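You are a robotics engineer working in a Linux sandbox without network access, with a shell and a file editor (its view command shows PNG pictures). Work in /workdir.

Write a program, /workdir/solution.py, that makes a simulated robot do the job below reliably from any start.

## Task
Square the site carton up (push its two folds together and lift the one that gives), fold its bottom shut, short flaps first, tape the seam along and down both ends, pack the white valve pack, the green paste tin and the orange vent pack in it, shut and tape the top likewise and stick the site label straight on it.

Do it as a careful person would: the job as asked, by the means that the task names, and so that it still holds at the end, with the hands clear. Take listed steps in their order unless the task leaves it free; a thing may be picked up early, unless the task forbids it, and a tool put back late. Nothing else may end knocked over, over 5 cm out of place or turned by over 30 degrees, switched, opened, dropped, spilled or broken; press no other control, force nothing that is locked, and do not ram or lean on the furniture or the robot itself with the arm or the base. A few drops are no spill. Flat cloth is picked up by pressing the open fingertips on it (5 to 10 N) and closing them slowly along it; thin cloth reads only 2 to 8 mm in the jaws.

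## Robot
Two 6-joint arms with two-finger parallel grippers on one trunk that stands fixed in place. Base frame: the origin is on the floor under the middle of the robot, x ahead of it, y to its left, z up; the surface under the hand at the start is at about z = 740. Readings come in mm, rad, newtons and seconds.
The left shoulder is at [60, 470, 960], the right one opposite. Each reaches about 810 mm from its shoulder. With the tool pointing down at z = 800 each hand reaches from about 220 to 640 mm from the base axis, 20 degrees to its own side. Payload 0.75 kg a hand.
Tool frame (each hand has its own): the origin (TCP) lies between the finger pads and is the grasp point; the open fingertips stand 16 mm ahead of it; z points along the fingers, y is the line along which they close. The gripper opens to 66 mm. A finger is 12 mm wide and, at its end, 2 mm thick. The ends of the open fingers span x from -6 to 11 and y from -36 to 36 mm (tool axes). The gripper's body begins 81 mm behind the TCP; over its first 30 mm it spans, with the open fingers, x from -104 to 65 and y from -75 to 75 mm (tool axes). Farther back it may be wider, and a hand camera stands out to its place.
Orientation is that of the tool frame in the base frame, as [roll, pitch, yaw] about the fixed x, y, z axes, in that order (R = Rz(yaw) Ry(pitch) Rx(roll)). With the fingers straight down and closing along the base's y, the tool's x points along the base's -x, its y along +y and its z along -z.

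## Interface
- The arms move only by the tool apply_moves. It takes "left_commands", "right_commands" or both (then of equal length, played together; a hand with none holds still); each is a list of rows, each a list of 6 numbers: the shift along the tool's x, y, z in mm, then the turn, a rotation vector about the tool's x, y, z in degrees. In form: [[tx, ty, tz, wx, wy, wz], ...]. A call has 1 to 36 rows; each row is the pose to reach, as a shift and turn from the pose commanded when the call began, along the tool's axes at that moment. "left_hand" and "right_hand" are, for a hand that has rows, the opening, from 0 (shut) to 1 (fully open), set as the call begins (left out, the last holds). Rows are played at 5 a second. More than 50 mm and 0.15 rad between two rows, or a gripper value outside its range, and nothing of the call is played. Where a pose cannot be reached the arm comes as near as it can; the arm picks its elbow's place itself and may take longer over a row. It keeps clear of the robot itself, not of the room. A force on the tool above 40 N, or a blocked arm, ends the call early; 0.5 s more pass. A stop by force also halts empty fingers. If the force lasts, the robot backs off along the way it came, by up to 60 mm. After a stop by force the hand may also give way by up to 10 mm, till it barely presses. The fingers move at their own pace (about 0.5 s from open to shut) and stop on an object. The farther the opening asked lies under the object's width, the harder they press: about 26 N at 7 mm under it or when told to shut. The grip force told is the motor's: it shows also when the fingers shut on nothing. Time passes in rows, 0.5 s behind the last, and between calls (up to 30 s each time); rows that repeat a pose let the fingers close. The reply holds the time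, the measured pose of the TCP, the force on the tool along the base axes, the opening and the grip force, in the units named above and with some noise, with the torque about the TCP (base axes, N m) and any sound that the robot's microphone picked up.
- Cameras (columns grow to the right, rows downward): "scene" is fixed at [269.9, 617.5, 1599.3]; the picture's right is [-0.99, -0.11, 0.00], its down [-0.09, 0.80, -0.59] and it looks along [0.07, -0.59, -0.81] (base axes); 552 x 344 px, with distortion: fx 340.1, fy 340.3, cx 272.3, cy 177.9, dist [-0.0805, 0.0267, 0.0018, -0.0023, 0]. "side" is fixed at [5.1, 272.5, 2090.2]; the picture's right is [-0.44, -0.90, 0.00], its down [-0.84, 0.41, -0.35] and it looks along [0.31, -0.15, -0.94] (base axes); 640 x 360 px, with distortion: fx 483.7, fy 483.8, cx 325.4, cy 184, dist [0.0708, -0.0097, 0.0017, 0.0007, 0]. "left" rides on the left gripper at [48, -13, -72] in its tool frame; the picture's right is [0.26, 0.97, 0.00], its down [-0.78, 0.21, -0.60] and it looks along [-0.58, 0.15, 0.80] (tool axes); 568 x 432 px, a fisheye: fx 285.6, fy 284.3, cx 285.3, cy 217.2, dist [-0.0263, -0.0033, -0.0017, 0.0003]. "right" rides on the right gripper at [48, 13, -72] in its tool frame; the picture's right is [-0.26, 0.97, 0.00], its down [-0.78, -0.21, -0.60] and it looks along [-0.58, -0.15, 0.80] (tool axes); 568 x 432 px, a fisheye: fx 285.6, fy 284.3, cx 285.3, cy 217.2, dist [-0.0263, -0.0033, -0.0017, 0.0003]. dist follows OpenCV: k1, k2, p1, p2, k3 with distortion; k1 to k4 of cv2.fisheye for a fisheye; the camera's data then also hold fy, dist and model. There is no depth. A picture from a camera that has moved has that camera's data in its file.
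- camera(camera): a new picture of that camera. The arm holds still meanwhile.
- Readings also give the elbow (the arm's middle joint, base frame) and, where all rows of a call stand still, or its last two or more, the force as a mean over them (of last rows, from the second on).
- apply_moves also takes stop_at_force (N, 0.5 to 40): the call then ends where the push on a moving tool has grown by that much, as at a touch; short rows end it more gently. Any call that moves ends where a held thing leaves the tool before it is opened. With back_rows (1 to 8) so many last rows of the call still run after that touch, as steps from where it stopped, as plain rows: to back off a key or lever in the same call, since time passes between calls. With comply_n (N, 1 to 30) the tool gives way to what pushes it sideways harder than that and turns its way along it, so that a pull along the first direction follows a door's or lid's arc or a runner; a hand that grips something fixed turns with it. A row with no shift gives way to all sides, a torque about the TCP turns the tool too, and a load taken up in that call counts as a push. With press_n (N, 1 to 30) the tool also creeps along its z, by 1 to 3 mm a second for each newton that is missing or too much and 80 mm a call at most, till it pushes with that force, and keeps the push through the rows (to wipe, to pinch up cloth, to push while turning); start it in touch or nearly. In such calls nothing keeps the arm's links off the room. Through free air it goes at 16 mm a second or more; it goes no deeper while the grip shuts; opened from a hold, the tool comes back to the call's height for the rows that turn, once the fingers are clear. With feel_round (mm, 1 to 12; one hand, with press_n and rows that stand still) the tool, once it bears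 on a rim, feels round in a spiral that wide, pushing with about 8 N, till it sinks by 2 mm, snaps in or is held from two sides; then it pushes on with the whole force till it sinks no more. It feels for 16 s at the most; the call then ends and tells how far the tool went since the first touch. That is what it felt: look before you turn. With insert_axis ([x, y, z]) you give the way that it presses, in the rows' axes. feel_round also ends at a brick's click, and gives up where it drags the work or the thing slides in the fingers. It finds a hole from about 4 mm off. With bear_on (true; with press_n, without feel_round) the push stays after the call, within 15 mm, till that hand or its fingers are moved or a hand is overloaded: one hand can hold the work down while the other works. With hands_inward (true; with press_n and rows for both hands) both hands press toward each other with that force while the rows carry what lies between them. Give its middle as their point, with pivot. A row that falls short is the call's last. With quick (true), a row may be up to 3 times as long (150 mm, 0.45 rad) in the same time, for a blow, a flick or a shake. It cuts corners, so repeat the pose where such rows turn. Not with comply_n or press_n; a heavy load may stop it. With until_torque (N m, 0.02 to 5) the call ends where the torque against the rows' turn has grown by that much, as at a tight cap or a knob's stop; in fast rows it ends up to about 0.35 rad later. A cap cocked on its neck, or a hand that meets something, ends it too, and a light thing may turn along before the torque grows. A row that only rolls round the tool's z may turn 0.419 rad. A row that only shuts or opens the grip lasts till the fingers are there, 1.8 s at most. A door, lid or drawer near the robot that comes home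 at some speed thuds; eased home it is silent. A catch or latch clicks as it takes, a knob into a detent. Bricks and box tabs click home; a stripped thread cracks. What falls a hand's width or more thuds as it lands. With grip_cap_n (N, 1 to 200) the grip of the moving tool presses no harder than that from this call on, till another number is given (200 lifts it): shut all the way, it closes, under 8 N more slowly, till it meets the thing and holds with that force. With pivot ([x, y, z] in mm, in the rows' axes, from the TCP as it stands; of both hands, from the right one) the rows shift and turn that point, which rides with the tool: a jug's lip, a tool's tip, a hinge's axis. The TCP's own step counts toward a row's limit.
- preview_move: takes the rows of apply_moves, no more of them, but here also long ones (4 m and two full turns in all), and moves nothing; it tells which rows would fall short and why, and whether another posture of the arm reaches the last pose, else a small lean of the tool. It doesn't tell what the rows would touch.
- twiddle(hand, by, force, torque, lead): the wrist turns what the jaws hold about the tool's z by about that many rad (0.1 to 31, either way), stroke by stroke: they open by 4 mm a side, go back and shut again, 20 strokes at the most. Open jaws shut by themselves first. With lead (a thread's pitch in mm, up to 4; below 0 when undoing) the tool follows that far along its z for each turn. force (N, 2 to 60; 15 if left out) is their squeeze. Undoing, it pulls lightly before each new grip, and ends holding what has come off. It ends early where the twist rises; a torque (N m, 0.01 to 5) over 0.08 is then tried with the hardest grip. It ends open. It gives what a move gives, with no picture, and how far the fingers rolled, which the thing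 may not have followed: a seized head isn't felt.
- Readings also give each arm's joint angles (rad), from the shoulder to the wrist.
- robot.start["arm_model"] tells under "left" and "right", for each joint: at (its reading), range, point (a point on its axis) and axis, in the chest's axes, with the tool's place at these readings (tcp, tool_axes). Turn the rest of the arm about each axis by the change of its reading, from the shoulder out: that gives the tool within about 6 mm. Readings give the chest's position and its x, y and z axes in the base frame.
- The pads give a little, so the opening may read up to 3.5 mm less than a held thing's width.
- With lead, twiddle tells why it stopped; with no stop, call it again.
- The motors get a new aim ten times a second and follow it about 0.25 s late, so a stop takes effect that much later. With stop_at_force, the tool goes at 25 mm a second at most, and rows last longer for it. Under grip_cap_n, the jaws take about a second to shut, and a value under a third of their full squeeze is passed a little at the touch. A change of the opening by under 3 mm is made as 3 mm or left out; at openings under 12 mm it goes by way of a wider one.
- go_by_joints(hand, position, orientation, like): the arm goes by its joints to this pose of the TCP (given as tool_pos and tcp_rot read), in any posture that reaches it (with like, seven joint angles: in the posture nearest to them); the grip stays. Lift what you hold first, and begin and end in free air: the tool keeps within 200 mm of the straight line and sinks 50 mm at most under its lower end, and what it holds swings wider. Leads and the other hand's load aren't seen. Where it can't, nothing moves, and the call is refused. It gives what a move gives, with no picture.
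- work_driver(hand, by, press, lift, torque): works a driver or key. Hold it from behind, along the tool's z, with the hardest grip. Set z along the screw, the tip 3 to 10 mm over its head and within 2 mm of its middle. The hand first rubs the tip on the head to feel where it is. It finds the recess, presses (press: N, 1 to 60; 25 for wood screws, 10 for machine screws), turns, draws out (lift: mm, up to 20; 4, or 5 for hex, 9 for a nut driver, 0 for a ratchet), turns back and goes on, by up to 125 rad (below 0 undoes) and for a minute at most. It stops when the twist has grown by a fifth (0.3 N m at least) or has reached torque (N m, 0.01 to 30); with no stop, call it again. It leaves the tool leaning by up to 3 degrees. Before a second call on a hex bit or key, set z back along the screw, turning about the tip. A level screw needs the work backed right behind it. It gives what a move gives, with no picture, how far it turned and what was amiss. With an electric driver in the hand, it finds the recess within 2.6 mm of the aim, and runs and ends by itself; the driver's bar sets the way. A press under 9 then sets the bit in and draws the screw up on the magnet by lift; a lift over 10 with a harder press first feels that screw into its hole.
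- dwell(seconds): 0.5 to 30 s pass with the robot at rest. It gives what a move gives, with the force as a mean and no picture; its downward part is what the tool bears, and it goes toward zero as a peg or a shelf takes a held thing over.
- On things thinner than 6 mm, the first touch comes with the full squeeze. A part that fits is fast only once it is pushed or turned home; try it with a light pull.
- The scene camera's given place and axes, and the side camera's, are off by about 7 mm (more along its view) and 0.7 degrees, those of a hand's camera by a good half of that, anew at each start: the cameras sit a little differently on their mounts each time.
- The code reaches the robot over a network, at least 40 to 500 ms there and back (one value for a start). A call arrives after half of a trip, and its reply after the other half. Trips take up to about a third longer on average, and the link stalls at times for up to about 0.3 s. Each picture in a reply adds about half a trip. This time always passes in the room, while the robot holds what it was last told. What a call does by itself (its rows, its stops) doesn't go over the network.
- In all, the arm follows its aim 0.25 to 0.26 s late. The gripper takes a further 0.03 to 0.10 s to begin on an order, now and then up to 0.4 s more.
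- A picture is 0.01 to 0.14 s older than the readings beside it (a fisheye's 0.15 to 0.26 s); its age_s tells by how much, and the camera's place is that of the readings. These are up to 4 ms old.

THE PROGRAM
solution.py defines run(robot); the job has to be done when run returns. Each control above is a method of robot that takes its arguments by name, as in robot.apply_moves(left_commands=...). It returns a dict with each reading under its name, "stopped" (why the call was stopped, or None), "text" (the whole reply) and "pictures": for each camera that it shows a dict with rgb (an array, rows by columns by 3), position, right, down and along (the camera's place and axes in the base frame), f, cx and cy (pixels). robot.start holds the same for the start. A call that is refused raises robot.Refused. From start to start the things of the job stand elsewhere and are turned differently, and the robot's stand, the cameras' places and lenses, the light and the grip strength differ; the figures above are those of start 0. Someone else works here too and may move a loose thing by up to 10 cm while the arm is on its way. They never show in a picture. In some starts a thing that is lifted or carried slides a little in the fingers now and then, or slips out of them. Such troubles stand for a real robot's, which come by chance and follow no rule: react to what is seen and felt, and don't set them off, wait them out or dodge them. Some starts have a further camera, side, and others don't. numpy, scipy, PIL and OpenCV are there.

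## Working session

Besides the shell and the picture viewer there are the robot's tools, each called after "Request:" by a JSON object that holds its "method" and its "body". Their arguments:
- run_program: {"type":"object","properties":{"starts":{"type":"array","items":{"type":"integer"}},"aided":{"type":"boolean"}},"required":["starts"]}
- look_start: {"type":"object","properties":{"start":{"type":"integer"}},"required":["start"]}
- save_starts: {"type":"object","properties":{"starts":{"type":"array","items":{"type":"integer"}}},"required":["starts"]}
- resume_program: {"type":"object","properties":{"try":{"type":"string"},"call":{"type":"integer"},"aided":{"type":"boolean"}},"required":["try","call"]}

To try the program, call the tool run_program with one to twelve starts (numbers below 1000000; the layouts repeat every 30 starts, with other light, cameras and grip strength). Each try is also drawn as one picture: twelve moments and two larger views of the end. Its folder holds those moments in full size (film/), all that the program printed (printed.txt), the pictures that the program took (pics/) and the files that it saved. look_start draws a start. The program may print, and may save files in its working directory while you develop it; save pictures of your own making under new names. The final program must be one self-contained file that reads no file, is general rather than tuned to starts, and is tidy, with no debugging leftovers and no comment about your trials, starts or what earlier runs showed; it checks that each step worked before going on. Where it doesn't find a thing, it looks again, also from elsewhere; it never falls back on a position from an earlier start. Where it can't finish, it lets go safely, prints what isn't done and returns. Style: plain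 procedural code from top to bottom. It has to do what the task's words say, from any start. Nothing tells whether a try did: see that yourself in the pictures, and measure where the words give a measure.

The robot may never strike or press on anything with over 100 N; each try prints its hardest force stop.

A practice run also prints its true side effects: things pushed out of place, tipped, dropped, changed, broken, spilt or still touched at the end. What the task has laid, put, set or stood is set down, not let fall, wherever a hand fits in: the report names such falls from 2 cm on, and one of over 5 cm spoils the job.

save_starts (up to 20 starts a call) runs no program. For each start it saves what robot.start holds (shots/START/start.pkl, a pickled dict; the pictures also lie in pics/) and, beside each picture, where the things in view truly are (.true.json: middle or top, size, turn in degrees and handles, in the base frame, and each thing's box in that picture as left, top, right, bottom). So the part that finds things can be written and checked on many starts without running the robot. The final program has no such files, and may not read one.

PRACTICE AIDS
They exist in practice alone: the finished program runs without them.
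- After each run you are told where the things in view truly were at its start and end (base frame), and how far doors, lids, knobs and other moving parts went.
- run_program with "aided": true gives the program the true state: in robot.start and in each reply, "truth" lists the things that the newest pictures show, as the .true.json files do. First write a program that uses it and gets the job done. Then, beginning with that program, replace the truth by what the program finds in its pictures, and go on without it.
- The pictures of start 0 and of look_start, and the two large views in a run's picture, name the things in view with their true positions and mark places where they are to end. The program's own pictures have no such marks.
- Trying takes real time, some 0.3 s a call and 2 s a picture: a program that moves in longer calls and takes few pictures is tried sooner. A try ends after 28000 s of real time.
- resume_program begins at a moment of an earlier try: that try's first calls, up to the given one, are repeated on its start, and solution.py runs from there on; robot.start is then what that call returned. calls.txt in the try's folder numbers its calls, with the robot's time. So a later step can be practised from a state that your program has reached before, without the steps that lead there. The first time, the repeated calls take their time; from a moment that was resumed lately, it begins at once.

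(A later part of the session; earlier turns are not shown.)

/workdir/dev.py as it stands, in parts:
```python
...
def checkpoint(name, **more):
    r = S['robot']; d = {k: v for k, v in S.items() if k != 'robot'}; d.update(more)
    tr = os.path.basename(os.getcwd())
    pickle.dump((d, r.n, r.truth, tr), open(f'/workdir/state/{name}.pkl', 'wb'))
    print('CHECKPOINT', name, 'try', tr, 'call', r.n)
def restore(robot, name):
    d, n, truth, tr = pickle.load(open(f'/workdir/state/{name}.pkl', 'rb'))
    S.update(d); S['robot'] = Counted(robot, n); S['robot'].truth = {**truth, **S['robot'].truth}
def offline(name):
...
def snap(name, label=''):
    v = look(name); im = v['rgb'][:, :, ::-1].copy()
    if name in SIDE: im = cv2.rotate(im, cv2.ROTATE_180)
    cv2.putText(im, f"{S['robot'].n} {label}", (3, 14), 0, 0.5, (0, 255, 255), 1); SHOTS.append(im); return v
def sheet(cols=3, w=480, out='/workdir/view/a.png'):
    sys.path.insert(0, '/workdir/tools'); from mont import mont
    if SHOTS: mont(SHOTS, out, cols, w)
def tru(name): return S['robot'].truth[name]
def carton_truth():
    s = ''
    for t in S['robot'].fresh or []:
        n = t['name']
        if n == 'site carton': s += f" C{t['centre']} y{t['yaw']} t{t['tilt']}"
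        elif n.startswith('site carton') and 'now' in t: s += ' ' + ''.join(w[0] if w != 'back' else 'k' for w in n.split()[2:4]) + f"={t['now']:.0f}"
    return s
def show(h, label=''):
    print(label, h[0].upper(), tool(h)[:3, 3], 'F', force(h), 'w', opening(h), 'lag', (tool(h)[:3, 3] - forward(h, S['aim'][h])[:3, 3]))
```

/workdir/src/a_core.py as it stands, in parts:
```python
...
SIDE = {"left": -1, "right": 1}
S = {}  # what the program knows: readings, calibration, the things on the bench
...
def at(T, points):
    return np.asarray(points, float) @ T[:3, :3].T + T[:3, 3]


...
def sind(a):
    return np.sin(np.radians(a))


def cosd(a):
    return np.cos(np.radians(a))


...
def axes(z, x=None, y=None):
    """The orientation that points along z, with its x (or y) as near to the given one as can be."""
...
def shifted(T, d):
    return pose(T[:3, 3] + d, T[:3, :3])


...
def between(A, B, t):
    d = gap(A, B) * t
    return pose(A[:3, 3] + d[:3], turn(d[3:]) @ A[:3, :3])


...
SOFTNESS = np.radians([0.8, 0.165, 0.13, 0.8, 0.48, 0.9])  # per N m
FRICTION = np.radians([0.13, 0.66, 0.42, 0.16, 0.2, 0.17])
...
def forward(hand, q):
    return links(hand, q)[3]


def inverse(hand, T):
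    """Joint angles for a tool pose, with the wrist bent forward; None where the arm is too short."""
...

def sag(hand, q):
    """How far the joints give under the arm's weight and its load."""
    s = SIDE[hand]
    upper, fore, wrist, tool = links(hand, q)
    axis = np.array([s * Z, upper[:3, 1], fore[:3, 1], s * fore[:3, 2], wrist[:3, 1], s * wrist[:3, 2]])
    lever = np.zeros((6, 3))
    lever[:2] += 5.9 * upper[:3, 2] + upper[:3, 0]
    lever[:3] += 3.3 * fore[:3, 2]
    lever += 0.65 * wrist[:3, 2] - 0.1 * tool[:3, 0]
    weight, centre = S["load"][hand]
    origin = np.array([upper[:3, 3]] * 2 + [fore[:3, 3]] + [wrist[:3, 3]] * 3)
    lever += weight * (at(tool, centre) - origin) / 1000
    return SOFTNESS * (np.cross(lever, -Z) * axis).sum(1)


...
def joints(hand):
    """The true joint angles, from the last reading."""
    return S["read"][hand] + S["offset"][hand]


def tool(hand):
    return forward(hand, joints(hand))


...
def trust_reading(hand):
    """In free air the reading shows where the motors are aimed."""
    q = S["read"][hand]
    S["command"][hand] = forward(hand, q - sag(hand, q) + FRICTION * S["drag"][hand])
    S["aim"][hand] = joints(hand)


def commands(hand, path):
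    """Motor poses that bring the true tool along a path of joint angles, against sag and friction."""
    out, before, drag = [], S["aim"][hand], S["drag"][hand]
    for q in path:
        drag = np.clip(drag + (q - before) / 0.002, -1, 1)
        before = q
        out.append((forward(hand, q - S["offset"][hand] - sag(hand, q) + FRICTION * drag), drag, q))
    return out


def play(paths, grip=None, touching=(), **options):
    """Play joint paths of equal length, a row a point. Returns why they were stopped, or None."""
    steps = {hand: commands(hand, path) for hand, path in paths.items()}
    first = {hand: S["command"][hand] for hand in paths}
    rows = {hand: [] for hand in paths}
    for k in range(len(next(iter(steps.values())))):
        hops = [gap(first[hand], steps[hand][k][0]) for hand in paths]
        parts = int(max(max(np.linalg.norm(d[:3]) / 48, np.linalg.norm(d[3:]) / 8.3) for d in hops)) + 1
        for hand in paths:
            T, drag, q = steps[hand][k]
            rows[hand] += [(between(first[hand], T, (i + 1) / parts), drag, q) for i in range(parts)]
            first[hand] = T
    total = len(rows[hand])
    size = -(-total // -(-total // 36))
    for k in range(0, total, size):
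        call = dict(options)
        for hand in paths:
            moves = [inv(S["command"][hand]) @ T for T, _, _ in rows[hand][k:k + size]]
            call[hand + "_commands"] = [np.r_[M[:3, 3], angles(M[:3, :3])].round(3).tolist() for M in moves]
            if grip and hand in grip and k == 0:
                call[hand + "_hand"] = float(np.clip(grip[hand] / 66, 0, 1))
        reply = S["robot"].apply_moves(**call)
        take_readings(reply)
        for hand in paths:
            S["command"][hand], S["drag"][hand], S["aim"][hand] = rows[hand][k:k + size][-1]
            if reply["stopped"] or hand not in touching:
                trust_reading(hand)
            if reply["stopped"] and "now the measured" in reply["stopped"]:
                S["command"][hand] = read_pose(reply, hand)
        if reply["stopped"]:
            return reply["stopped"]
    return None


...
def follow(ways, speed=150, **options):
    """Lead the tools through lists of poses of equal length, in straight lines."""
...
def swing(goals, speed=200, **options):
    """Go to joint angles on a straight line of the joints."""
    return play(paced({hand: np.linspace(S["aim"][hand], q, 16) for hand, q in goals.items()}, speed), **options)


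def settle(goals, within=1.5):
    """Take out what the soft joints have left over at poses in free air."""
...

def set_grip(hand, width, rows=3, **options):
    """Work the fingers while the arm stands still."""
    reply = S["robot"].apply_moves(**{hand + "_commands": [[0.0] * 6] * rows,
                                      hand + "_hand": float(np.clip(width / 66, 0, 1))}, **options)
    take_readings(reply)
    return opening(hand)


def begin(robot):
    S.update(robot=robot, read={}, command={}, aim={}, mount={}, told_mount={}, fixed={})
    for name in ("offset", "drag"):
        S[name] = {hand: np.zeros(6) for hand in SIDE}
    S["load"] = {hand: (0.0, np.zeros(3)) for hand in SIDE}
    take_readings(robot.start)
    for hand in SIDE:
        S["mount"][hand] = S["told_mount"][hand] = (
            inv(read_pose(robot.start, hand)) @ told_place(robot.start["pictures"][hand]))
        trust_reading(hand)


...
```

Request:
{"method": "resume_program", "body": {"try": "007_start4", "call": 48, "aided": true}}

```text
start 4: the program ran to its end; ended at 149 s after 19 calls; force stops 0; side effects: site carton is still touched; site carton right is still touched; site label is still touched; picture: runs/011_start4/film.png
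truly, at the start (base frame, mm): site carton middle [415.0, -75.0, 742.0], turned -90.0 degrees; white valve pack middle [558.0, 272.0, 759.0], turned -89.0 degrees; site carton inside top [370.0, -75.0, 818.0], turned -90.0 degrees; green paste tin middle [315.0, 92.0, 758.0], turned 2.0 degrees; orange vent pack middle [402.0, 265.0, 756.0], turned -163.0 degrees; site label middle [530.0, 150.0, 815.0], turned -90.0 degrees; label feeder middle [556.0, 150.0, 777.0], turned -90.0 degrees; site carton left bottom flap middle [330.0, -40.0, 748.0], turned to 0.0 degrees (shut 90.0, open 0.0); site carton front bottom flap middle [326.0, -75.0, 742.0], turned to 0.0 degrees (shut 90.0, open 0.0); site carton back bottom flap middle [326.0, -225.0, 751.0], turned to 0.0 degrees (shut 90.0, open 0.0); site carton left wall middle [415.0, -40.0, 748.0], turned to 2.0 degrees (shut 90.0, open 0.0); site carton right bottom flap middle [330.0, -260.0, 744.0], turned to -0.0 degrees (shut 90.0, open 0.0); site carton back wall middle [415.0, -225.0, 751.0], turned to 178.0 degrees (shut 90.0, open 0.0); site carton right wall middle [415.0, -260.0, 744.0], turned to 2.0 degrees (shut 90.0, open 0.0); site carton left top flap middle [500.0, -40.0, 748.0], turned to 0.0 degrees (shut 90.0, open 0.0); site carton front top flap middle [504.0, -75.0, 742.0], turned to 0.0 degrees (shut 90.0, open 0.0)
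truly, at the end (base frame, mm): site carton middle [424.0, -54.0, 789.0], turned -89.0 degrees; white valve pack middle [558.0, 272.0, 759.0], turned -89.0 degrees; site carton inside top [379.0, -22.0, 858.0], turned -89.0 degrees; green paste tin middle [315.0, 92.0, 758.0], turned 2.0 degrees; orange vent pack middle [402.0, 265.0, 756.0], turned -163.0 degrees; site label middle [530.0, 150.0, 815.0], turned -90.0 degrees; site carton left wall middle [423.0, -20.0, 780.0], turned to 2.0 degrees (shut 90.0, open 0.0); site carton right wall middle [427.0, -220.0, 871.0], turned to 2.0 degrees (shut 90.0, open 0.0); site carton left top flap middle [508.0, -18.0, 780.0], turned to 0.0 degrees (shut 90.0, open 0.0); site carton left bottom flap middle [338.0, -21.0, 780.0], turned to 0.0 degrees (shut 90.0, open 0.0); site carton right top flap middle [512.0, -218.0, 871.0], turned to -0.0 degrees (shut 90.0, open 0.0); site carton back wall middle [426.0, -185.0, 861.0], turned to 178.0 degrees (shut 90.0, open 0.0); site carton right bottom flap middle [342.0, -222.0, 870.0], turned to -0.0 degrees (shut 90.0, open 0.0); site carton front top flap middle [513.0, -52.0, 789.0], turned to -0.0 degrees (shut 90.0, open 0.0); site carton front bottom flap middle [335.0, -56.0, 789.0], turned to -0.0 degrees (shut 90.0, open 0.0); site carton back top flap middle [515.0, -184.0, 861.0], turned to 0.0 degrees (shut 90.0, open 0.0)
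truly, parts that move: site carton left bottom flap turns from 90 (shut) to 0 (open) degrees: 0 at the start, 0 to 0 on the way, 0 at the end; site carton front bottom flap turns from 90 (shut) to 0 (open) degrees: 0 at the start, 0 to 0 on the way, -0 at the end; site carton back bottom flap turns from 90 (shut) to 0 (open) degrees: 0 at the start, 0 to 0 on the way, 0 at the end; site carton left wall turns from 90 (shut) to 0 (open) degrees: 2 at the start, 2 to 2 on the way, 2 at the end; site carton right bottom flap turns from 90 (shut) to 0 (open) degrees: -0 at the start, -0 to -0 on the way, -0 at the end; site carton back wall turns from 90 (shut) to 0 (open) degrees: 178 at the start, 178 to 178 on the way, 178 at the end; site carton right wall turns from 90 (shut) to 0 (open) degrees: 2 at the start, 2 to 2 on the way, 2 at the end; site carton left top flap turns from 90 (shut) to 0 (open) degrees: 0 at the start, 0 to 0 on the way, 0 at the end
 L [414.9  53.6 760.4] F [ 3.2 -3.9 -4.9] w 0.0 lag [0. 0. 0.]
 R [ 416.2 -352.8  759.1] F [-3.5 -0.9 -0.7] w 0.0 lag [ 0.4 -0.1 -0. ]
 L [421.2  40.8 758.2] F [-8.5 12.7  4.2] w 0.0 lag [6.2 6.7 1.7]
 R [ 417.5 -340.1  756.5] F [-6.2 -5.9  6.9] w 0.0 lag [ 2.5 -8.7  1. ]
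 C[417.0, -71.0, 742.0] y-90.0 t0 lw=2 rw=2 lt=0 kw=178 lb=0 rb=-0 ft=-0 kt=0 kb=0
8 R [ 415.8 -340.6  771.2] F [ 7.1 -1.7 -6.3] w 0.0 lag [ 0.8 -7.4 -1.2]
 C[417.0, -70.0, 746.0] y-90.0 t2 lw=2 rw=2 lt=0 kw=178 lb=0 rb=-0 ft=0 kt=0 fb=0
45 R [ 422.3 -320.3  845. ] F [ 6.1 -9.6 -2.2] w 0.0 lag [  7.3 -18.5   1.7]
 C[422.0, -55.0, 770.0] y-90.0 t15 lw=2 rw=2 lt=0 rt=-0 kw=178 lb=0 rb=-0 ft=0 kt=0 fb=0
92 R [ 429.2 -211.5  890.6] F [ -5.1 -11.7   6.7] w 0.0 lag [ 14.2 -18.5   4. ]
 C[426.0, -41.0, 804.0] y-89.0 t35 rw=2 kw=178 lw=2 rt=-0 rb=-0 kt=0 kb=0 lt=0 lb=0 ft=-0
 C[424.0, -54.0, 789.0] y-89.0 t25 lw=2 rw=2 lt=0 lb=0 rt=-0 kw=178 rb=-0 ft=-0 fb=-0 kt=0
 C[424.0, -54.0, 789.0] y-89.0 t25 lw=2 rw=2 lt=0 lb=0 rt=-0 kw=178 rb=-0 ft=-0 fb=-0 kt=0
CHECKPOINT sq4 try 011_start4 call 67
```

View /workdir/view/a.png

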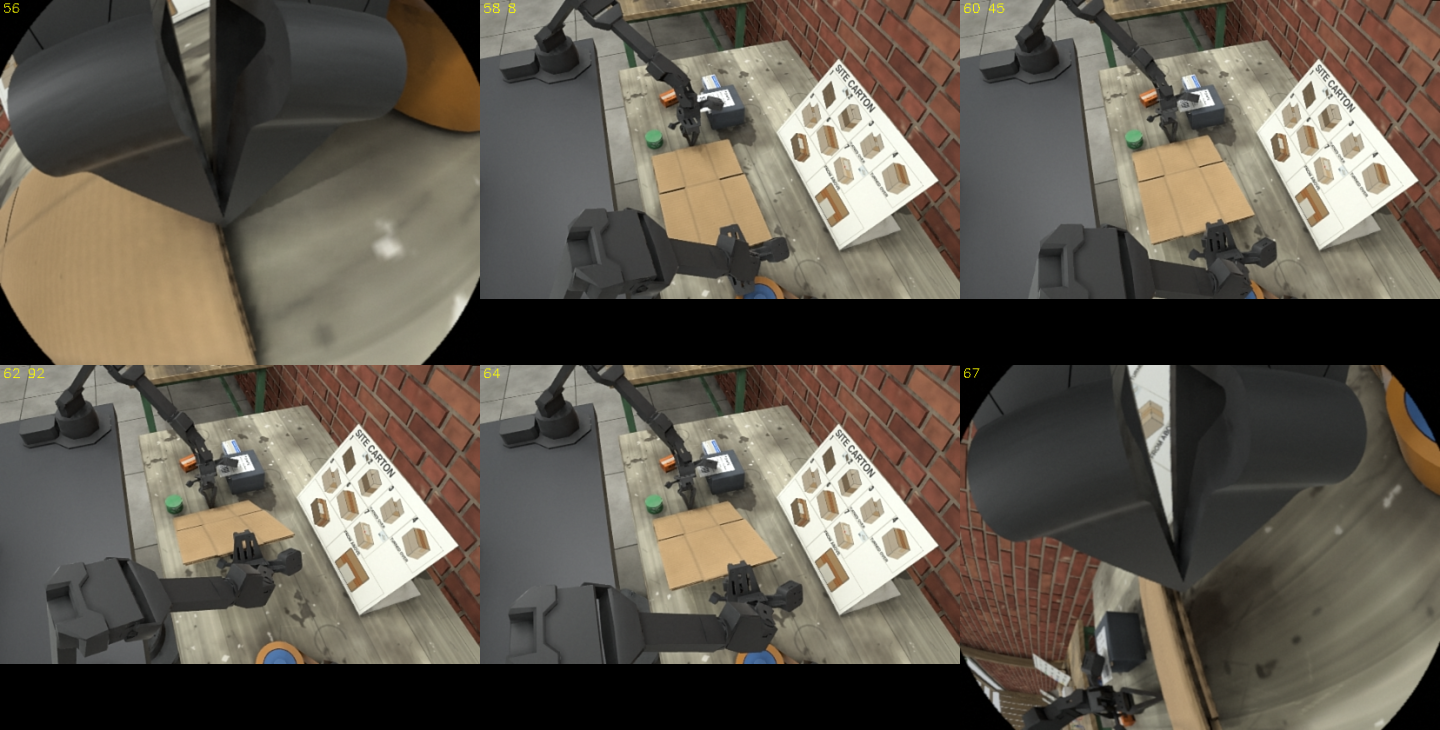

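```bash
cd /workdir; python3 - <<'E'
s=open('src/a_core.py').read()
s=s.replace('''def sag(hand, q):
    """How far the joints give under the arm's weight and its load."""''','''def sag(hand, q, push=np.zeros(3)):
    """How far the joints give under the arm's weight, its load and a push (N) that it exerts."""''')
s=s.replace('''    return SOFTNESS * (np.cross(lever, -Z) * axis).sum(1)''','''    torque = np.cross(lever, -Z) - np.cross(at(tool, S["point"][hand]) - origin, push) / 1000
    return SOFTNESS * (torque * axis).sum(1)''')
s=s.replace('''    S["aim"][hand] = joints(hand)


def commands(hand, path):''','''    S["aim"][hand], S["push"][hand] = joints(hand), np.zeros(3)


def commands(hand, path, push):''')
s=s.replace('''    for q in path:
        drag = np.clip(drag + (q - before) / 0.002, -1, 1)
        before = q
        out.append((forward(hand, q - S["offset"][hand] - sag(hand, q) + FRICTION * drag), drag, q))
''','''    for q, now in zip(path, np.linspace(S["push"][hand], push, len(path) + 1)[1:]):
        drag = np.clip(drag + (q - before) / 0.002, -1, 1)
        before = q
        out.append((forward(hand, q - S["offset"][hand] - sag(hand, q, now) + FRICTION * drag), drag, q, now))
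''')
s=s.replace('''def play(paths, grip=None, touching=(), **options):
    """Play joint paths of equal length, a row a point. Returns why they were stopped, or None."""
    steps = {hand: commands(hand, path) for hand, path in paths.items()}''','''def play(paths, grip=None, push=None, **options):
    """Play joint paths of equal length, a row a point. Returns why they were stopped, or None.

    The hands named in push bear on something, with a force that changes steadily to the one given."""
    push = push or {}
    steps = {hand: commands(hand, path, push.get(hand, np.zeros(3))) for hand, path in paths.items()}''')
s=s.replace('''            T, drag, q = steps[hand][k]
            rows[hand] += [(between(first[hand], T, (i + 1) / parts), drag, q) for i in range(parts)]''','''            T, *rest = steps[hand][k]
            rows[hand] += [(between(first[hand], T, (i + 1) / parts), *rest) for i in range(parts)]''')
s=s.replace("@ T for T, _, _ in rows","@ T for T, *_ in rows")
s=s.replace('''S["aim"][hand] = rows[hand][k:k + size][-1]
            if reply["stopped"] or hand not in touching:''','''S["aim"][hand], S["push"][hand] = rows[hand][k:k + size][-1]
            if reply["stopped"] or hand not in push:''')
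s=s.replace('''    S["load"] = {hand: (0.0, np.zeros(3)) for hand in SIDE}
''','''    S["load"] = {hand: (0.0, np.zeros(3)) for hand in SIDE}
    S["point"] = {hand: 16 * Z for hand in SIDE}
''').replace("aim={}, mount","aim={}, push={}, mount")
s=s.replace('''def set_grip(''','''def bear(push, rows=4):
    """Change the force with which the hands push where they stand."""
    return play({hand: [S["aim"][hand]] * rows for hand in push}, push=push)


def set_grip(''')
open('src/a_core.py','w').write(s)
s=open('dev.py').read()
s=s.replace("    S.update(d); S['robot']","    S.update(point={h:16*Z for h in SIDE},push={h:np.zeros(3) for h in SIDE}); S.update(d); S['robot']")
open('dev.py','w').write(s)
E
cat > solution.py <<'E'
import sys; sys.path.insert(0,'/workdir')
from dev import *
def run(robot):
    restore(robot,'cal4'); tip=tip_at
    RL=lambda t:axes([0,-sind(t),-cosd(t)],x=-X); RR=lambda t:axes([0,sind(t),-cosd(t)],x=-X)
    L0=tip([415,50,800],RL(15)); R0=tip([415,-348,800],RR(20))
    swing({'left':inverse('left',shifted(L0,50*Z)),'right':inverse('right',shifted(R0,50*Z))},grip={'left':0,'right':0})
    L1=tip([415,50,744],RL(15)); R1=tip([415,-348,744],RR(20))
    follow({'left':[L1],'right':[R1]},80); settle({'left':L1,'right':R1})
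    P=lambda f:{'left':-f*Y,'right':f*Y}
    follow({'left':[tip([415,40,741],RL(15))],'right':[tip([415,-336,740.5],RR(20))]},25,push=P(0)); bear(P(5)); show('left'); show('right')
    follow({'right':[tip([415,-334,775],RR(20))]},25,push=P(5))
    for f in (5,10,15,20,25,30):
        if bear(P(f)): break
        show('left',f); show('right',f); S['robot'].camera(camera='right'); print(carton_truth())
        if tru('site carton left wall')['now']>6: break
    snap('scene')
    def arc(a0,a1,f):
        way=[]
        for a in np.linspace(a0,a1,8)[1:]:
            way.append(tip([415,-185-150*cosd(a),740.5+150*sind(a)-min(a/4,10)],RR(20+min(a-14,35))))
        follow({'right':way},40,push=P(f)); show('right',a1)
    bear(P(6))
    for a0,a1,f in((14,45,2),(45,85,1)):
        arc(a0,a1,f); snap('scene',a1); print(carton_truth())
    follow({'right':[shifted(tool('right'),[0,-90,20])]},40); snap('scene'); print(carton_truth())
    S['robot'].dwell(seconds=15); snap('right'); print(carton_truth())
    checkpoint('sq4')
    sheet()
E
```

```text
(no output)
```

Request:
{"method": "resume_program", "body": {"try": "007_start4", "call": 48, "aided": true}}

```text
start 4: the program ran to its end; ended at 160 s after 30 calls; force stops 0; side effects: site carton left is still touched; site carton right is still touched; picture: runs/012_start4/film.png
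truly, at the start (base frame, mm): site carton middle [415.0, -75.0, 742.0], turned -90.0 degrees; white valve pack middle [558.0, 272.0, 759.0], turned -89.0 degrees; site carton inside top [370.0, -75.0, 818.0], turned -90.0 degrees; green paste tin middle [315.0, 92.0, 758.0], turned 2.0 degrees; orange vent pack middle [402.0, 265.0, 756.0], turned -163.0 degrees; site label middle [530.0, 150.0, 815.0], turned -90.0 degrees; label feeder middle [556.0, 150.0, 777.0], turned -90.0 degrees; site carton left bottom flap middle [330.0, -40.0, 748.0], turned to 0.0 degrees (shut 90.0, open 0.0); site carton front bottom flap middle [326.0, -75.0, 742.0], turned to 0.0 degrees (shut 90.0, open 0.0); site carton back bottom flap middle [326.0, -225.0, 751.0], turned to 0.0 degrees (shut 90.0, open 0.0); site carton left wall middle [415.0, -40.0, 748.0], turned to 2.0 degrees (shut 90.0, open 0.0); site carton right bottom flap middle [330.0, -260.0, 744.0], turned to -0.0 degrees (shut 90.0, open 0.0); site carton back wall middle [415.0, -225.0, 751.0], turned to 178.0 degrees (shut 90.0, open 0.0); site carton right wall middle [415.0, -260.0, 744.0], turned to 2.0 degrees (shut 90.0, open 0.0); site carton left top flap middle [500.0, -40.0, 748.0], turned to 0.0 degrees (shut 90.0, open 0.0); site carton front top flap middle [504.0, -75.0, 742.0], turned to 0.0 degrees (shut 90.0, open 0.0)
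truly, at the end (base frame, mm): site carton middle [418.0, -73.0, 793.0], turned -88.0 degrees; white valve pack middle [558.0, 272.0, 759.0], turned -89.0 degrees; site carton inside top [372.0, -39.0, 861.0], turned -88.0 degrees; green paste tin middle [315.0, 92.0, 758.0], turned 2.0 degrees; orange vent pack middle [402.0, 265.0, 756.0], turned -163.0 degrees; site label middle [530.0, 150.0, 815.0], turned -90.0 degrees; site carton left wall middle [417.0, -39.0, 783.0], turned to 2.0 degrees (shut 90.0, open 0.0); site carton right wall middle [425.0, -235.0, 883.0], turned to 2.0 degrees (shut 90.0, open 0.0); site carton left bottom flap middle [332.0, -43.0, 783.0], turned to 0.0 degrees (shut 90.0, open 0.0); site carton left top flap middle [502.0, -36.0, 783.0], turned to 0.0 degrees (shut 90.0, open 0.0); site carton right top flap middle [510.0, -232.0, 883.0], turned to -0.0 degrees (shut 90.0, open 0.0); site carton back wall middle [423.0, -201.0, 872.0], turned to 178.0 degrees (shut 90.0, open 0.0); site carton right bottom flap middle [340.0, -239.0, 883.0], turned to -0.0 degrees (shut 90.0, open 0.0); site carton front bottom flap middle [329.0, -77.0, 793.0], turned to -0.0 degrees (shut 90.0, open 0.0); site carton front top flap middle [507.0, -70.0, 793.0], turned to 0.0 degrees (shut 90.0, open 0.0); site carton back top flap middle [512.0, -197.0, 872.0], turned to 0.0 degrees (shut 90.0, open 0.0)
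truly, parts that move: site carton left bottom flap turns from 90 (shut) to 0 (open) degrees: 0 at the start, 0 to 0 on the way, 0 at the end; site carton front bottom flap turns from 90 (shut) to 0 (open) degrees: 0 at the start, 0 to 0 on the way, -0 at the end; site carton back bottom flap turns from 90 (shut) to 0 (open) degrees: 0 at the start, 0 to 0 on the way, 0 at the end; site carton left wall turns from 90 (shut) to 0 (open) degrees: 2 at the start, 2 to 2 on the way, 2 at the end; site carton right bottom flap turns from 90 (shut) to 0 (open) degrees: -0 at the start, -0 to -0 on the way, -0 at the end; site carton back wall turns from 90 (shut) to 0 (open) degrees: 178 at the start, 178 to 178 on the way, 178 at the end; site carton right wall turns from 90 (shut) to 0 (open) degrees: 2 at the start, 2 to 2 on the way, 2 at the end; site carton left top flap turns from 90 (shut) to 0 (open) degrees: 0 at the start, 0 to 0 on the way, 0 at the end
 L [415.2  40.8 760.6] F [-7.7 13.5  3.2] w 0.0 lag [ 0.2 -3.3  4.1]
 R [ 416.1 -339.9  755.8] F [-5.5 -5.4  4.3] w 0.0 lag [1.1 1.5 0.2]
5 L [415.2  40.9 760.4] F [-7.3 11.3  2.7] w 0.0 lag [ 0.2 -3.2  3.9]
5 R [ 415.6 -337.8  790.5] F [ 0.4 -3.2 -6. ] w 0.0 lag [0.6 1.7 0.5]
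 C[415.0, -71.0, 752.0] y-90.0 t5 lw=2 rw=2 lt=0 kw=178 lb=0 rb=-0 kt=0 ft=0 fb=-0
10 L [415.1  40.9 760.4] F [-1.9 11.2  3.6] w 0.0 lag [ 0.1 -3.2  3.9]
10 R [ 416.2 -337.5  792. ] F [ 2.2 -9.1 -5.4] w 0.0 lag [1.2 2.  2. ]
 C[415.0, -70.0, 752.0] y-90.0 t6 lw=2 rw=2 lt=0 kw=178 lb=0 rb=-0 ft=0 kt=0 fb=-0
15 L [415.6  40.3 760.5] F [ 2.2 10.9  3.3] w 0.0 lag [ 0.6 -3.8  4. ]
15 R [ 416.  -337.8  791.8] F [  0.4 -12.2  -3.3] w 0.0 lag [1.  1.7 1.7]
 C[416.0, -71.0, 752.0] y-90.0 t6 lw=2 rw=2 lt=0 kw=178 lb=0 rb=-0 ft=0 kt=0 fb=-0
20 L [415.6  39.7 760.4] F [ 0.6 21.9  7.4] w 0.0 lag [ 0.6 -4.4  3.9]
20 R [ 415.8 -338.   791.7] F [  5.4 -19.5  -2.4] w 0.0 lag [0.8 1.5 1.6]
 C[416.0, -71.0, 752.0] y-90.0 t6 lw=2 rw=2 lt=0 kw=178 lb=0 rb=-0 ft=0 kt=0 fb=-0
25 L [415.5  39.8 760.6] F [-2.1 28.8  5. ] w 0.0 lag [ 0.5 -4.3  4.1]
25 R [ 416.2 -337.8  791.9] F [  4.2 -23.6  -3.1] w 0.0 lag [1.2 1.7 1.8]
 C[416.0, -71.0, 752.0] y-90.0 t6 lw=2 rw=2 lt=0 kw=178 lb=0 rb=-0 ft=-0 kt=0 fb=-0
  [call 67 stopped: stopped in row 4 (left hand): the arm was blocked (hand on something outside); the commanded pose is ]
45 R [ 425.7 -322.2  851.6] F [ -1.1 -12.4   5.3] w 0.0 lag [ 10.7 -18.7   4.9]
 C[426.0, -58.0, 771.0] y-90.0 t16 lw=2 rw=2 lt=0 lb=0 rt=-0 kw=178 rb=-0 ft=-0 fb=0 kt=0
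85 R [ 429.8 -227.   899.1] F [ -4.2 -12.    6.4] w 0.0 lag [ 14.8 -15.8  10. ]
 C[421.0, -61.0, 806.0] y-88.0 t36 rw=2 kw=178 lw=2 rt=-0 rb=-0 kt=0 kb=0 lb=0 lt=0 fb=-0
 C[418.0, -73.0, 793.0] y-88.0 t28 lw=2 rw=2 lb=0 lt=0 rt=-0 kw=178 rb=-0 fb=-0 ft=0 kt=0
 C[418.0, -73.0, 793.0] y-88.0 t28 lw=2 rw=2 lb=0 lt=0 rt=-0 kw=178 rb=-0 fb=-0 ft=0 kt=0
CHECKPOINT sq4 try 012_start4 call 78
```

View /workdir/view/a.png

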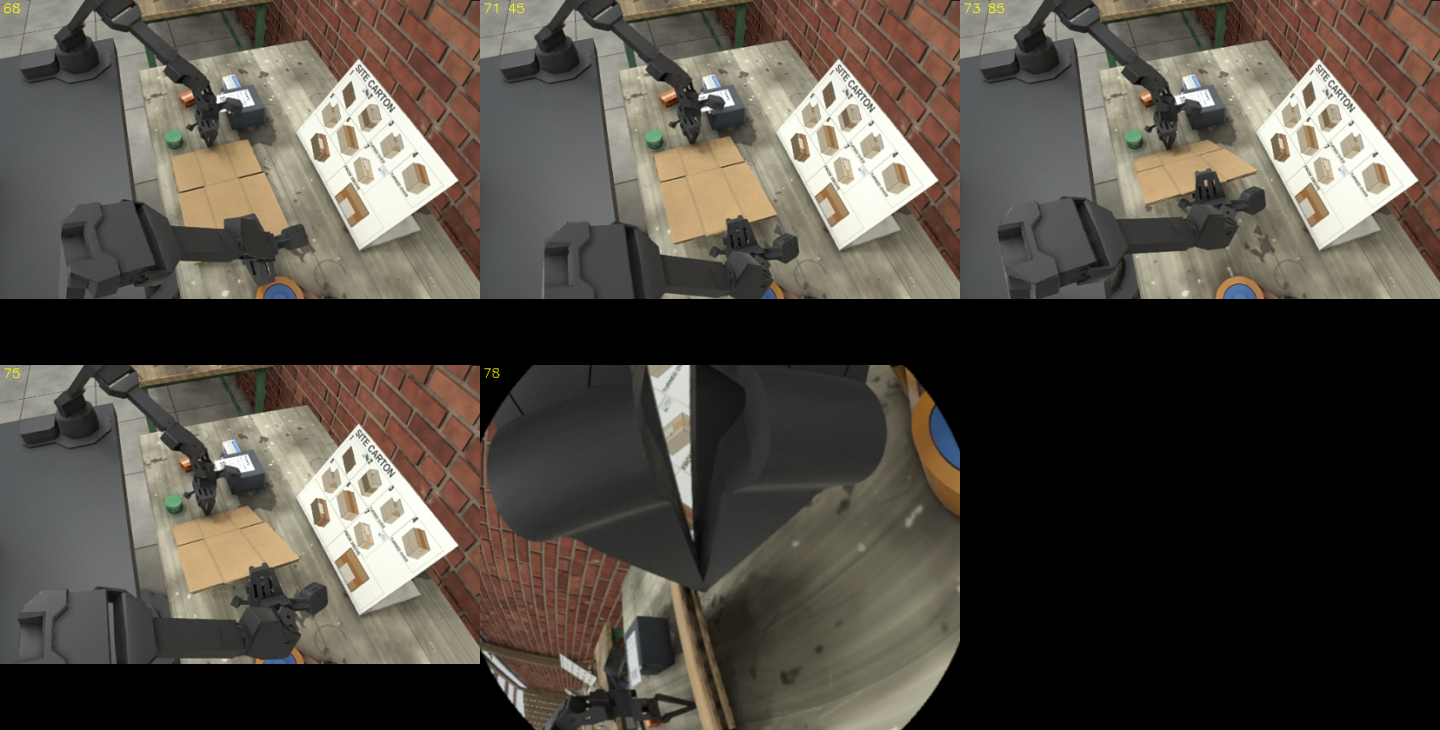

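```bash
cd /workdir
python3 - <<'E'
import json,glob,cv2,numpy as np
T={}
for f in glob.glob('shots/4/pics/*.true.json')+glob.glob('shots/3/pics/*.true.json')[:0]:
    for t in json.load(open(f))['things']: T[t['name']]=t
for n,t in T.items():
    if 'pivot' in t: print(n[12:],t['centre'],'piv',t['pivot'],t['axis'],t.get('handles'))
a=cv2.imread('runs/012_start4/pics/'+sorted(f for f in __import__('os').listdir('runs/012_start4/pics') if 'right.png' in f)[-1])
a=cv2.resize(cv2.rotate(a,cv2.ROTATE_180)[230:432,170:350],None,fx=4,fy=4,interpolation=cv2.INTER_CUBIC)
fs=sorted(glob.glob('runs/012_start4/pics/*right.png')); print(fs)
b=cv2.resize(cv2.rotate(cv2.imread(fs[-2]),cv2.ROTATE_180)[230:432,170:350],None,fx=4,fy=4,interpolation=cv2.INTER_CUBIC)
cv2.imwrite('view/a.png',np.clip(np.hstack([a,b])*1.4,0,255).astype(np.uint8))
E
```

```text
left bottom flap [330.0, -40.0, 748.0] piv [368.0, -40.0, 748.0] [0.0, -1.0, 0.03] [[300.0, -64.0, 749.0]]
front bottom flap [326.0, -75.0, 742.0] piv [364.0, -75.0, 742.0] [0.0, 1.0, 0.0] [[296.0, -39.0, 742.0]]
back bottom flap [326.0, -225.0, 751.0] piv [364.0, -225.0, 751.0] [0.0, -1.0, 0.0] [[296.0, -261.0, 751.0]]
left wall [415.0, -40.0, 748.0] piv [415.0, -115.0, 749.0] [-1.0, 0.0, 0.0] None
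right bottom flap [330.0, -260.0, 744.0] piv [368.0, -260.0, 744.0] [0.0, 1.0, -0.03] [[300.0, -236.0, 744.0]]
back wall [415.0, -225.0, 751.0] piv [415.0, -335.0, 749.0] [-1.0, 0.0, 0.0] None
right wall [415.0, -260.0, 744.0] piv [415.0, -185.0, 743.0] [-1.0, 0.0, 0.0] None
left top flap [500.0, -40.0, 748.0] piv [462.0, -40.0, 748.0] [0.0, 1.0, -0.03] [[530.0, -40.0, 748.0]]
front top flap [504.0, -75.0, 742.0] piv [466.0, -75.0, 742.0] [0.0, -1.0, 0.0] [[534.0, -75.0, 742.0]]
['runs/012_start4/pics/075_right.png', 'runs/012_start4/pics/078_right.png', 'runs/012_start4/pics/080_right.png', 'runs/012_start4/pics/082_right.png', 'runs/012_start4/pics/084_right.png', 'runs/012_start4/pics/099_right.png']
```

View /workdir/view/a.png

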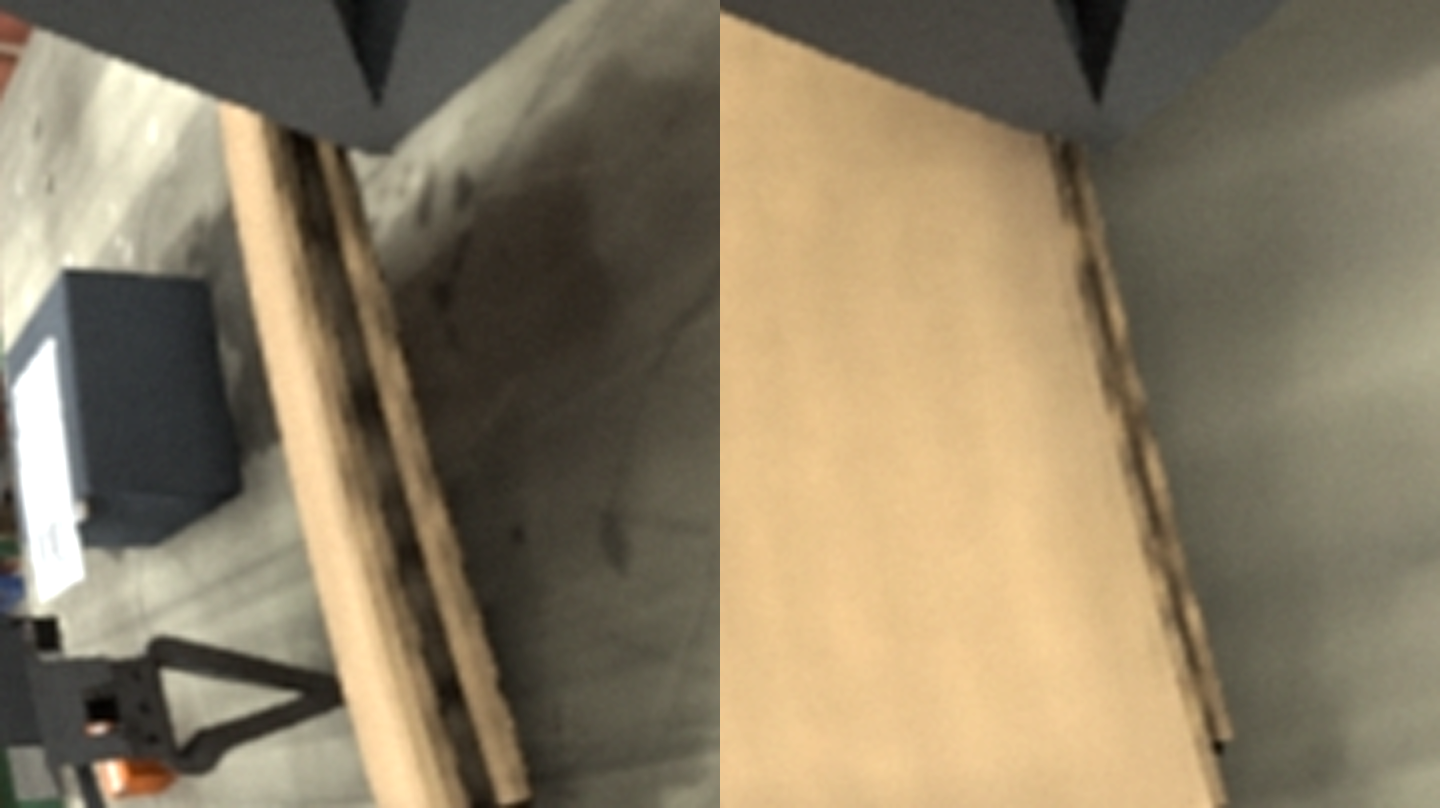

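```bash
cd /workdir; cat > solution.py <<'E'
import sys; sys.path.insert(0,'/workdir')
from dev import *
def run(robot):
    restore(robot,'cal4'); tip=tip_at
    RL=lambda t:axes([0,-sind(t),-cosd(t)],x=-X); RR=lambda t:axes([0,sind(t),-cosd(t)],x=-X)
    P=lambda f:{'left':-f*Y,'right':f*Y}
    x=395; ok=False
    swing({'left':inverse('left',tip([x,50,850],RL(30))),'right':inverse('right',tip([x,-348,850],RR(0)))},grip={'left':0,'right':0})
    for tl,zl,tr,zr in ((33,741,0,742),(33,741,25,748),(28,742,10,748),(33,742.5,25,750)):
        S['robot'].camera(camera='scene'); y0=tru('site carton')['centre'][1]+110
        L1=tip([x,y0+12,zl+1.5],RL(tl)); R1=tip([x,y0-382,zr],RR(tr))
        follow({'left':[L1],'right':[R1]},80); settle({'left':L1,'right':R1},1)
        follow({'left':[tip([x,y0+2,zl],RL(tl))],'right':[tip([x,y0-372,zr],RR(tr))]},15,push=P(0)); bear(P(6))
        tips=lambda:(at(tool('left'),16*Z)-[0,y0,0],at(tool('right'),16*Z)-[0,y0-370,0])
        print('variant',tl,zl,tr,zr,*tips())
        follow({'right':[tip([x,y0-371,zr+30],RR(tr))]},25,push=P(6))
        for f in (6,12,18,24):
            if f>6 and bear(P(f)): break
            S['robot'].camera(camera='right'); print(f,*tips(),carton_truth()[:50])
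            if tru('site carton left wall')['now']>6: ok=True; break
        if ok: break
        bear(P(5)); follow({'right':[tip([x,y0-371,zr],RR(tr))]},25,push=P(5)); bear(P(0))
        follow({'left':[shifted(L1,[0,8,25])],'right':[shifted(R1,[0,-5,25])]},60)
    snap('scene'); snap('left')
    def arc(a0,a1,f):
        way=[]
        for a in np.linspace(a0,a1,8)[1:]:
            way.append(tip([x,y0-220-150*cosd(a),zr+150*sind(a)-min(a/4,12)],RR(tr+min(a-12,50-tr))))
        follow({'right':way},40,push=P(f)); show('right',a1)
    if ok:
        bear(P(6))
        for a0,a1,f in((12,45,2),(45,85,1)):
            arc(a0,a1,f); snap('scene',a1); print(carton_truth())
        follow({'right':[shifted(tool('right'),[0,-90,20])]},40); snap('scene'); print(carton_truth())
        S['robot'].dwell(seconds=15); snap('right'); print(carton_truth())
    checkpoint('sq4')
    sheet()
E
```

```text
(no output)
```

Request:
{"method": "resume_program", "body": {"try": "007_start4", "call": 48, "aided": true}}

```text
start 4: the program ran to its end; ended at 181 s after 46 calls; force stops 0; side effects: site carton is still touched; picture: runs/013_start4/film.png
truly, at the start (base frame, mm): site carton middle [415.0, -75.0, 742.0], turned -90.0 degrees; white valve pack middle [558.0, 272.0, 759.0], turned -89.0 degrees; site carton inside top [370.0, -75.0, 818.0], turned -90.0 degrees; green paste tin middle [315.0, 92.0, 758.0], turned 2.0 degrees; orange vent pack middle [402.0, 265.0, 756.0], turned -163.0 degrees; site label middle [530.0, 150.0, 815.0], turned -90.0 degrees; label feeder middle [556.0, 150.0, 777.0], turned -90.0 degrees; site carton left bottom flap middle [330.0, -40.0, 748.0], turned to 0.0 degrees (shut 90.0, open 0.0); site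 carton front bottom flap middle [326.0, -75.0, 742.0], turned to 0.0 degrees (shut 90.0, open 0.0); site carton back bottom flap middle [326.0, -225.0, 751.0], turned to 0.0 degrees (shut 90.0, open 0.0); site carton left wall middle [415.0, -40.0, 748.0], turned to 2.0 degrees (shut 90.0, open 0.0); site carton right bottom flap middle [330.0, -260.0, 744.0], turned to -0.0 degrees (shut 90.0, open 0.0); site carton back wall middle [415.0, -225.0, 751.0], turned to 178.0 degrees (shut 90.0, open 0.0); site carton right wall middle [415.0, -260.0, 744.0], turned to 2.0 degrees (shut 90.0, open 0.0); site carton left top flap middle [500.0, -40.0, 748.0], turned to 0.0 degrees (shut 90.0, open 0.0); site carton front top flap middle [504.0, -75.0, 742.0], turned to 0.0 degrees (shut 90.0, open 0.0)
truly, at the end (base frame, mm): site carton middle [415.0, -55.0, 742.0], turned -86.0 degrees; white valve pack middle [558.0, 272.0, 759.0], turned -89.0 degrees; site carton inside top [371.0, -58.0, 818.0], turned -86.0 degrees; green paste tin middle [315.0, 98.0, 758.0], turned 2.0 degrees; orange vent pack middle [402.0, 265.0, 756.0], turned -163.0 degrees; site label middle [530.0, 150.0, 815.0], turned -90.0 degrees; site carton left wall middle [412.0, -10.0, 781.0], turned to 28.6 degrees (shut 90.0, open 0.0); site carton left bottom flap middle [327.0, -16.0, 781.0], turned to -0.1 degrees (shut 90.0, open 0.0); site carton left top flap middle [497.0, -4.0, 781.0], turned to -0.3 degrees (shut 90.0, open 0.0); site carton front bottom flap middle [327.0, -61.0, 742.0], turned to 0.9 degrees (shut 90.0, open 0.0); site carton back wall middle [425.0, -186.0, 817.0], turned to 151.4 degrees (shut 90.0, open 0.0); site carton right wall middle [428.0, -231.0,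 778.0], turned to 28.6 degrees (shut 90.0, open 0.0); site carton back bottom flap middle [336.0, -193.0, 817.0], turned to 0.0 degrees (shut 90.0, open 0.0); site carton front top flap middle [504.0, -48.0, 742.0], turned to 0.7 degrees (shut 90.0, open 0.0); site carton right bottom flap middle [344.0, -237.0, 778.0], turned to 0.4 degrees (shut 90.0, open 0.0); site carton back top flap middle [514.0, -180.0, 817.0], turned to -0.0 degrees (shut 90.0, open 0.0)
truly, parts that move: site carton left bottom flap turns from 90 (shut) to 0 (open) degrees: 0 at the start, -0.1 to 0 on the way, -0.1 at the end; site carton front bottom flap turns from 90 (shut) to 0 (open) degrees: 0 at the start, 0 to 0.9 on the way, 0.9 at the end; site carton back bottom flap turns from 90 (shut) to 0 (open) degrees: 0 at the start, 0 to 0 on the way, 0 at the end; site carton left wall turns from 90 (shut) to 0 (open) degrees: 2 at the start, 2 to 82.3 on the way, 28.6 at the end; site carton right bottom flap turns from 90 (shut) to 0 (open) degrees: -0 at the start, -0 to 0.4 on the way, 0.4 at the end; site carton back wall turns from 90 (shut) to 0 (open) degrees: 178 at the start, 97.7 to 178 on the way, 151.4 at the end; site carton right wall turns from 90 (shut) to 0 (open) degrees: 2 at the start, 2 to 82.3 on the way, 28.6 at the end; site carton left top flap turns from 90 (shut) to 0 (open) degrees: 0 at the start, -0.3 to 0 on the way, -0.3 at the end
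variant 33 741 0 742 [400.5   2.4 742.6] [397.3  -2.  742.8]
6 [400.3   2.1 742.6] [396.   -0.3 772.8]  C[416.0, -70.0, 751.0] y-90.0 t5 rw=2 lw=2 rb=-0 
12 [400.1   2.1 742.5] [397.9   0.4 775.1]  C[417.0, -70.0, 751.0] y-90.0 t5 rw=2 lw=2 rb=-0 
18 [400.    2.  742.7] [398.4   0.7 775.1]  C[417.0, -70.0, 752.0] y-90.0 t5 rw=2 lw=2 rb=-0 
24 [400.2   1.5 742.7] [398.7   1.4 775.5]  C[417.0, -69.0, 752.0] y-90.0 t5 rw=2 lw=2 rb=-0 
variant 33 741 25 748 [394.8   1.2 742.2] [395.9   1.8 747.7]
6 [394.    0.3 742.5] [395.6   2.  778.3]  C[415.0, -45.0, 751.0] y-88.0 t5 lw=2 rw=2 rb=0 l
12 [394.3   0.3 742.4] [396.1   2.5 779.7]  C[415.0, -45.0, 751.0] y-88.0 t5 lw=2 rw=2 rb=0 l
18 [394.2  -0.1 742.4] [393.    5.  780.1]  C[414.0, -46.0, 742.0] y-88.0 t0 lw=14 rw=14 rb=0
45 R [ 397.7 -283.2  852.8] F [ 1.3 -4.1 -4.6] w 0.0 lag [ 2.7 -4.9 -0.3]
 C[417.0, -44.0, 742.0] y-88.0 t0 lw=41 rw=41 lb=-0 rb=0 lt=-0 kw=139 kb=0 rt=0 fb=0 ft=1
85 R [ 404.2 -194.1  902.1] F [-5.5 -9.8  8.7] w 0.0 lag [ 9.2 -8.8  6.4]
 C[421.0, -45.0, 743.0] y-86.0 t1 lw=82 rw=82 lb=-0 rb=0 lt=-0 kw=98 rt=0 kb=0 fb=0 ft=1
 C[415.0, -55.0, 742.0] y-86.0 t0 lw=29 lb=-0 lt=-0 fb=1 kw=151 rw=29 kb=0 ft=1 rb=0 kt=-0
 C[415.0, -55.0, 742.0] y-86.0 t0 lw=29 lb=-0 lt=-0 fb=1 kw=151 rw=29 kb=0 ft=1 rb=0 kt=-0
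CHECKPOINT sq4 try 013_start4 call 94
```

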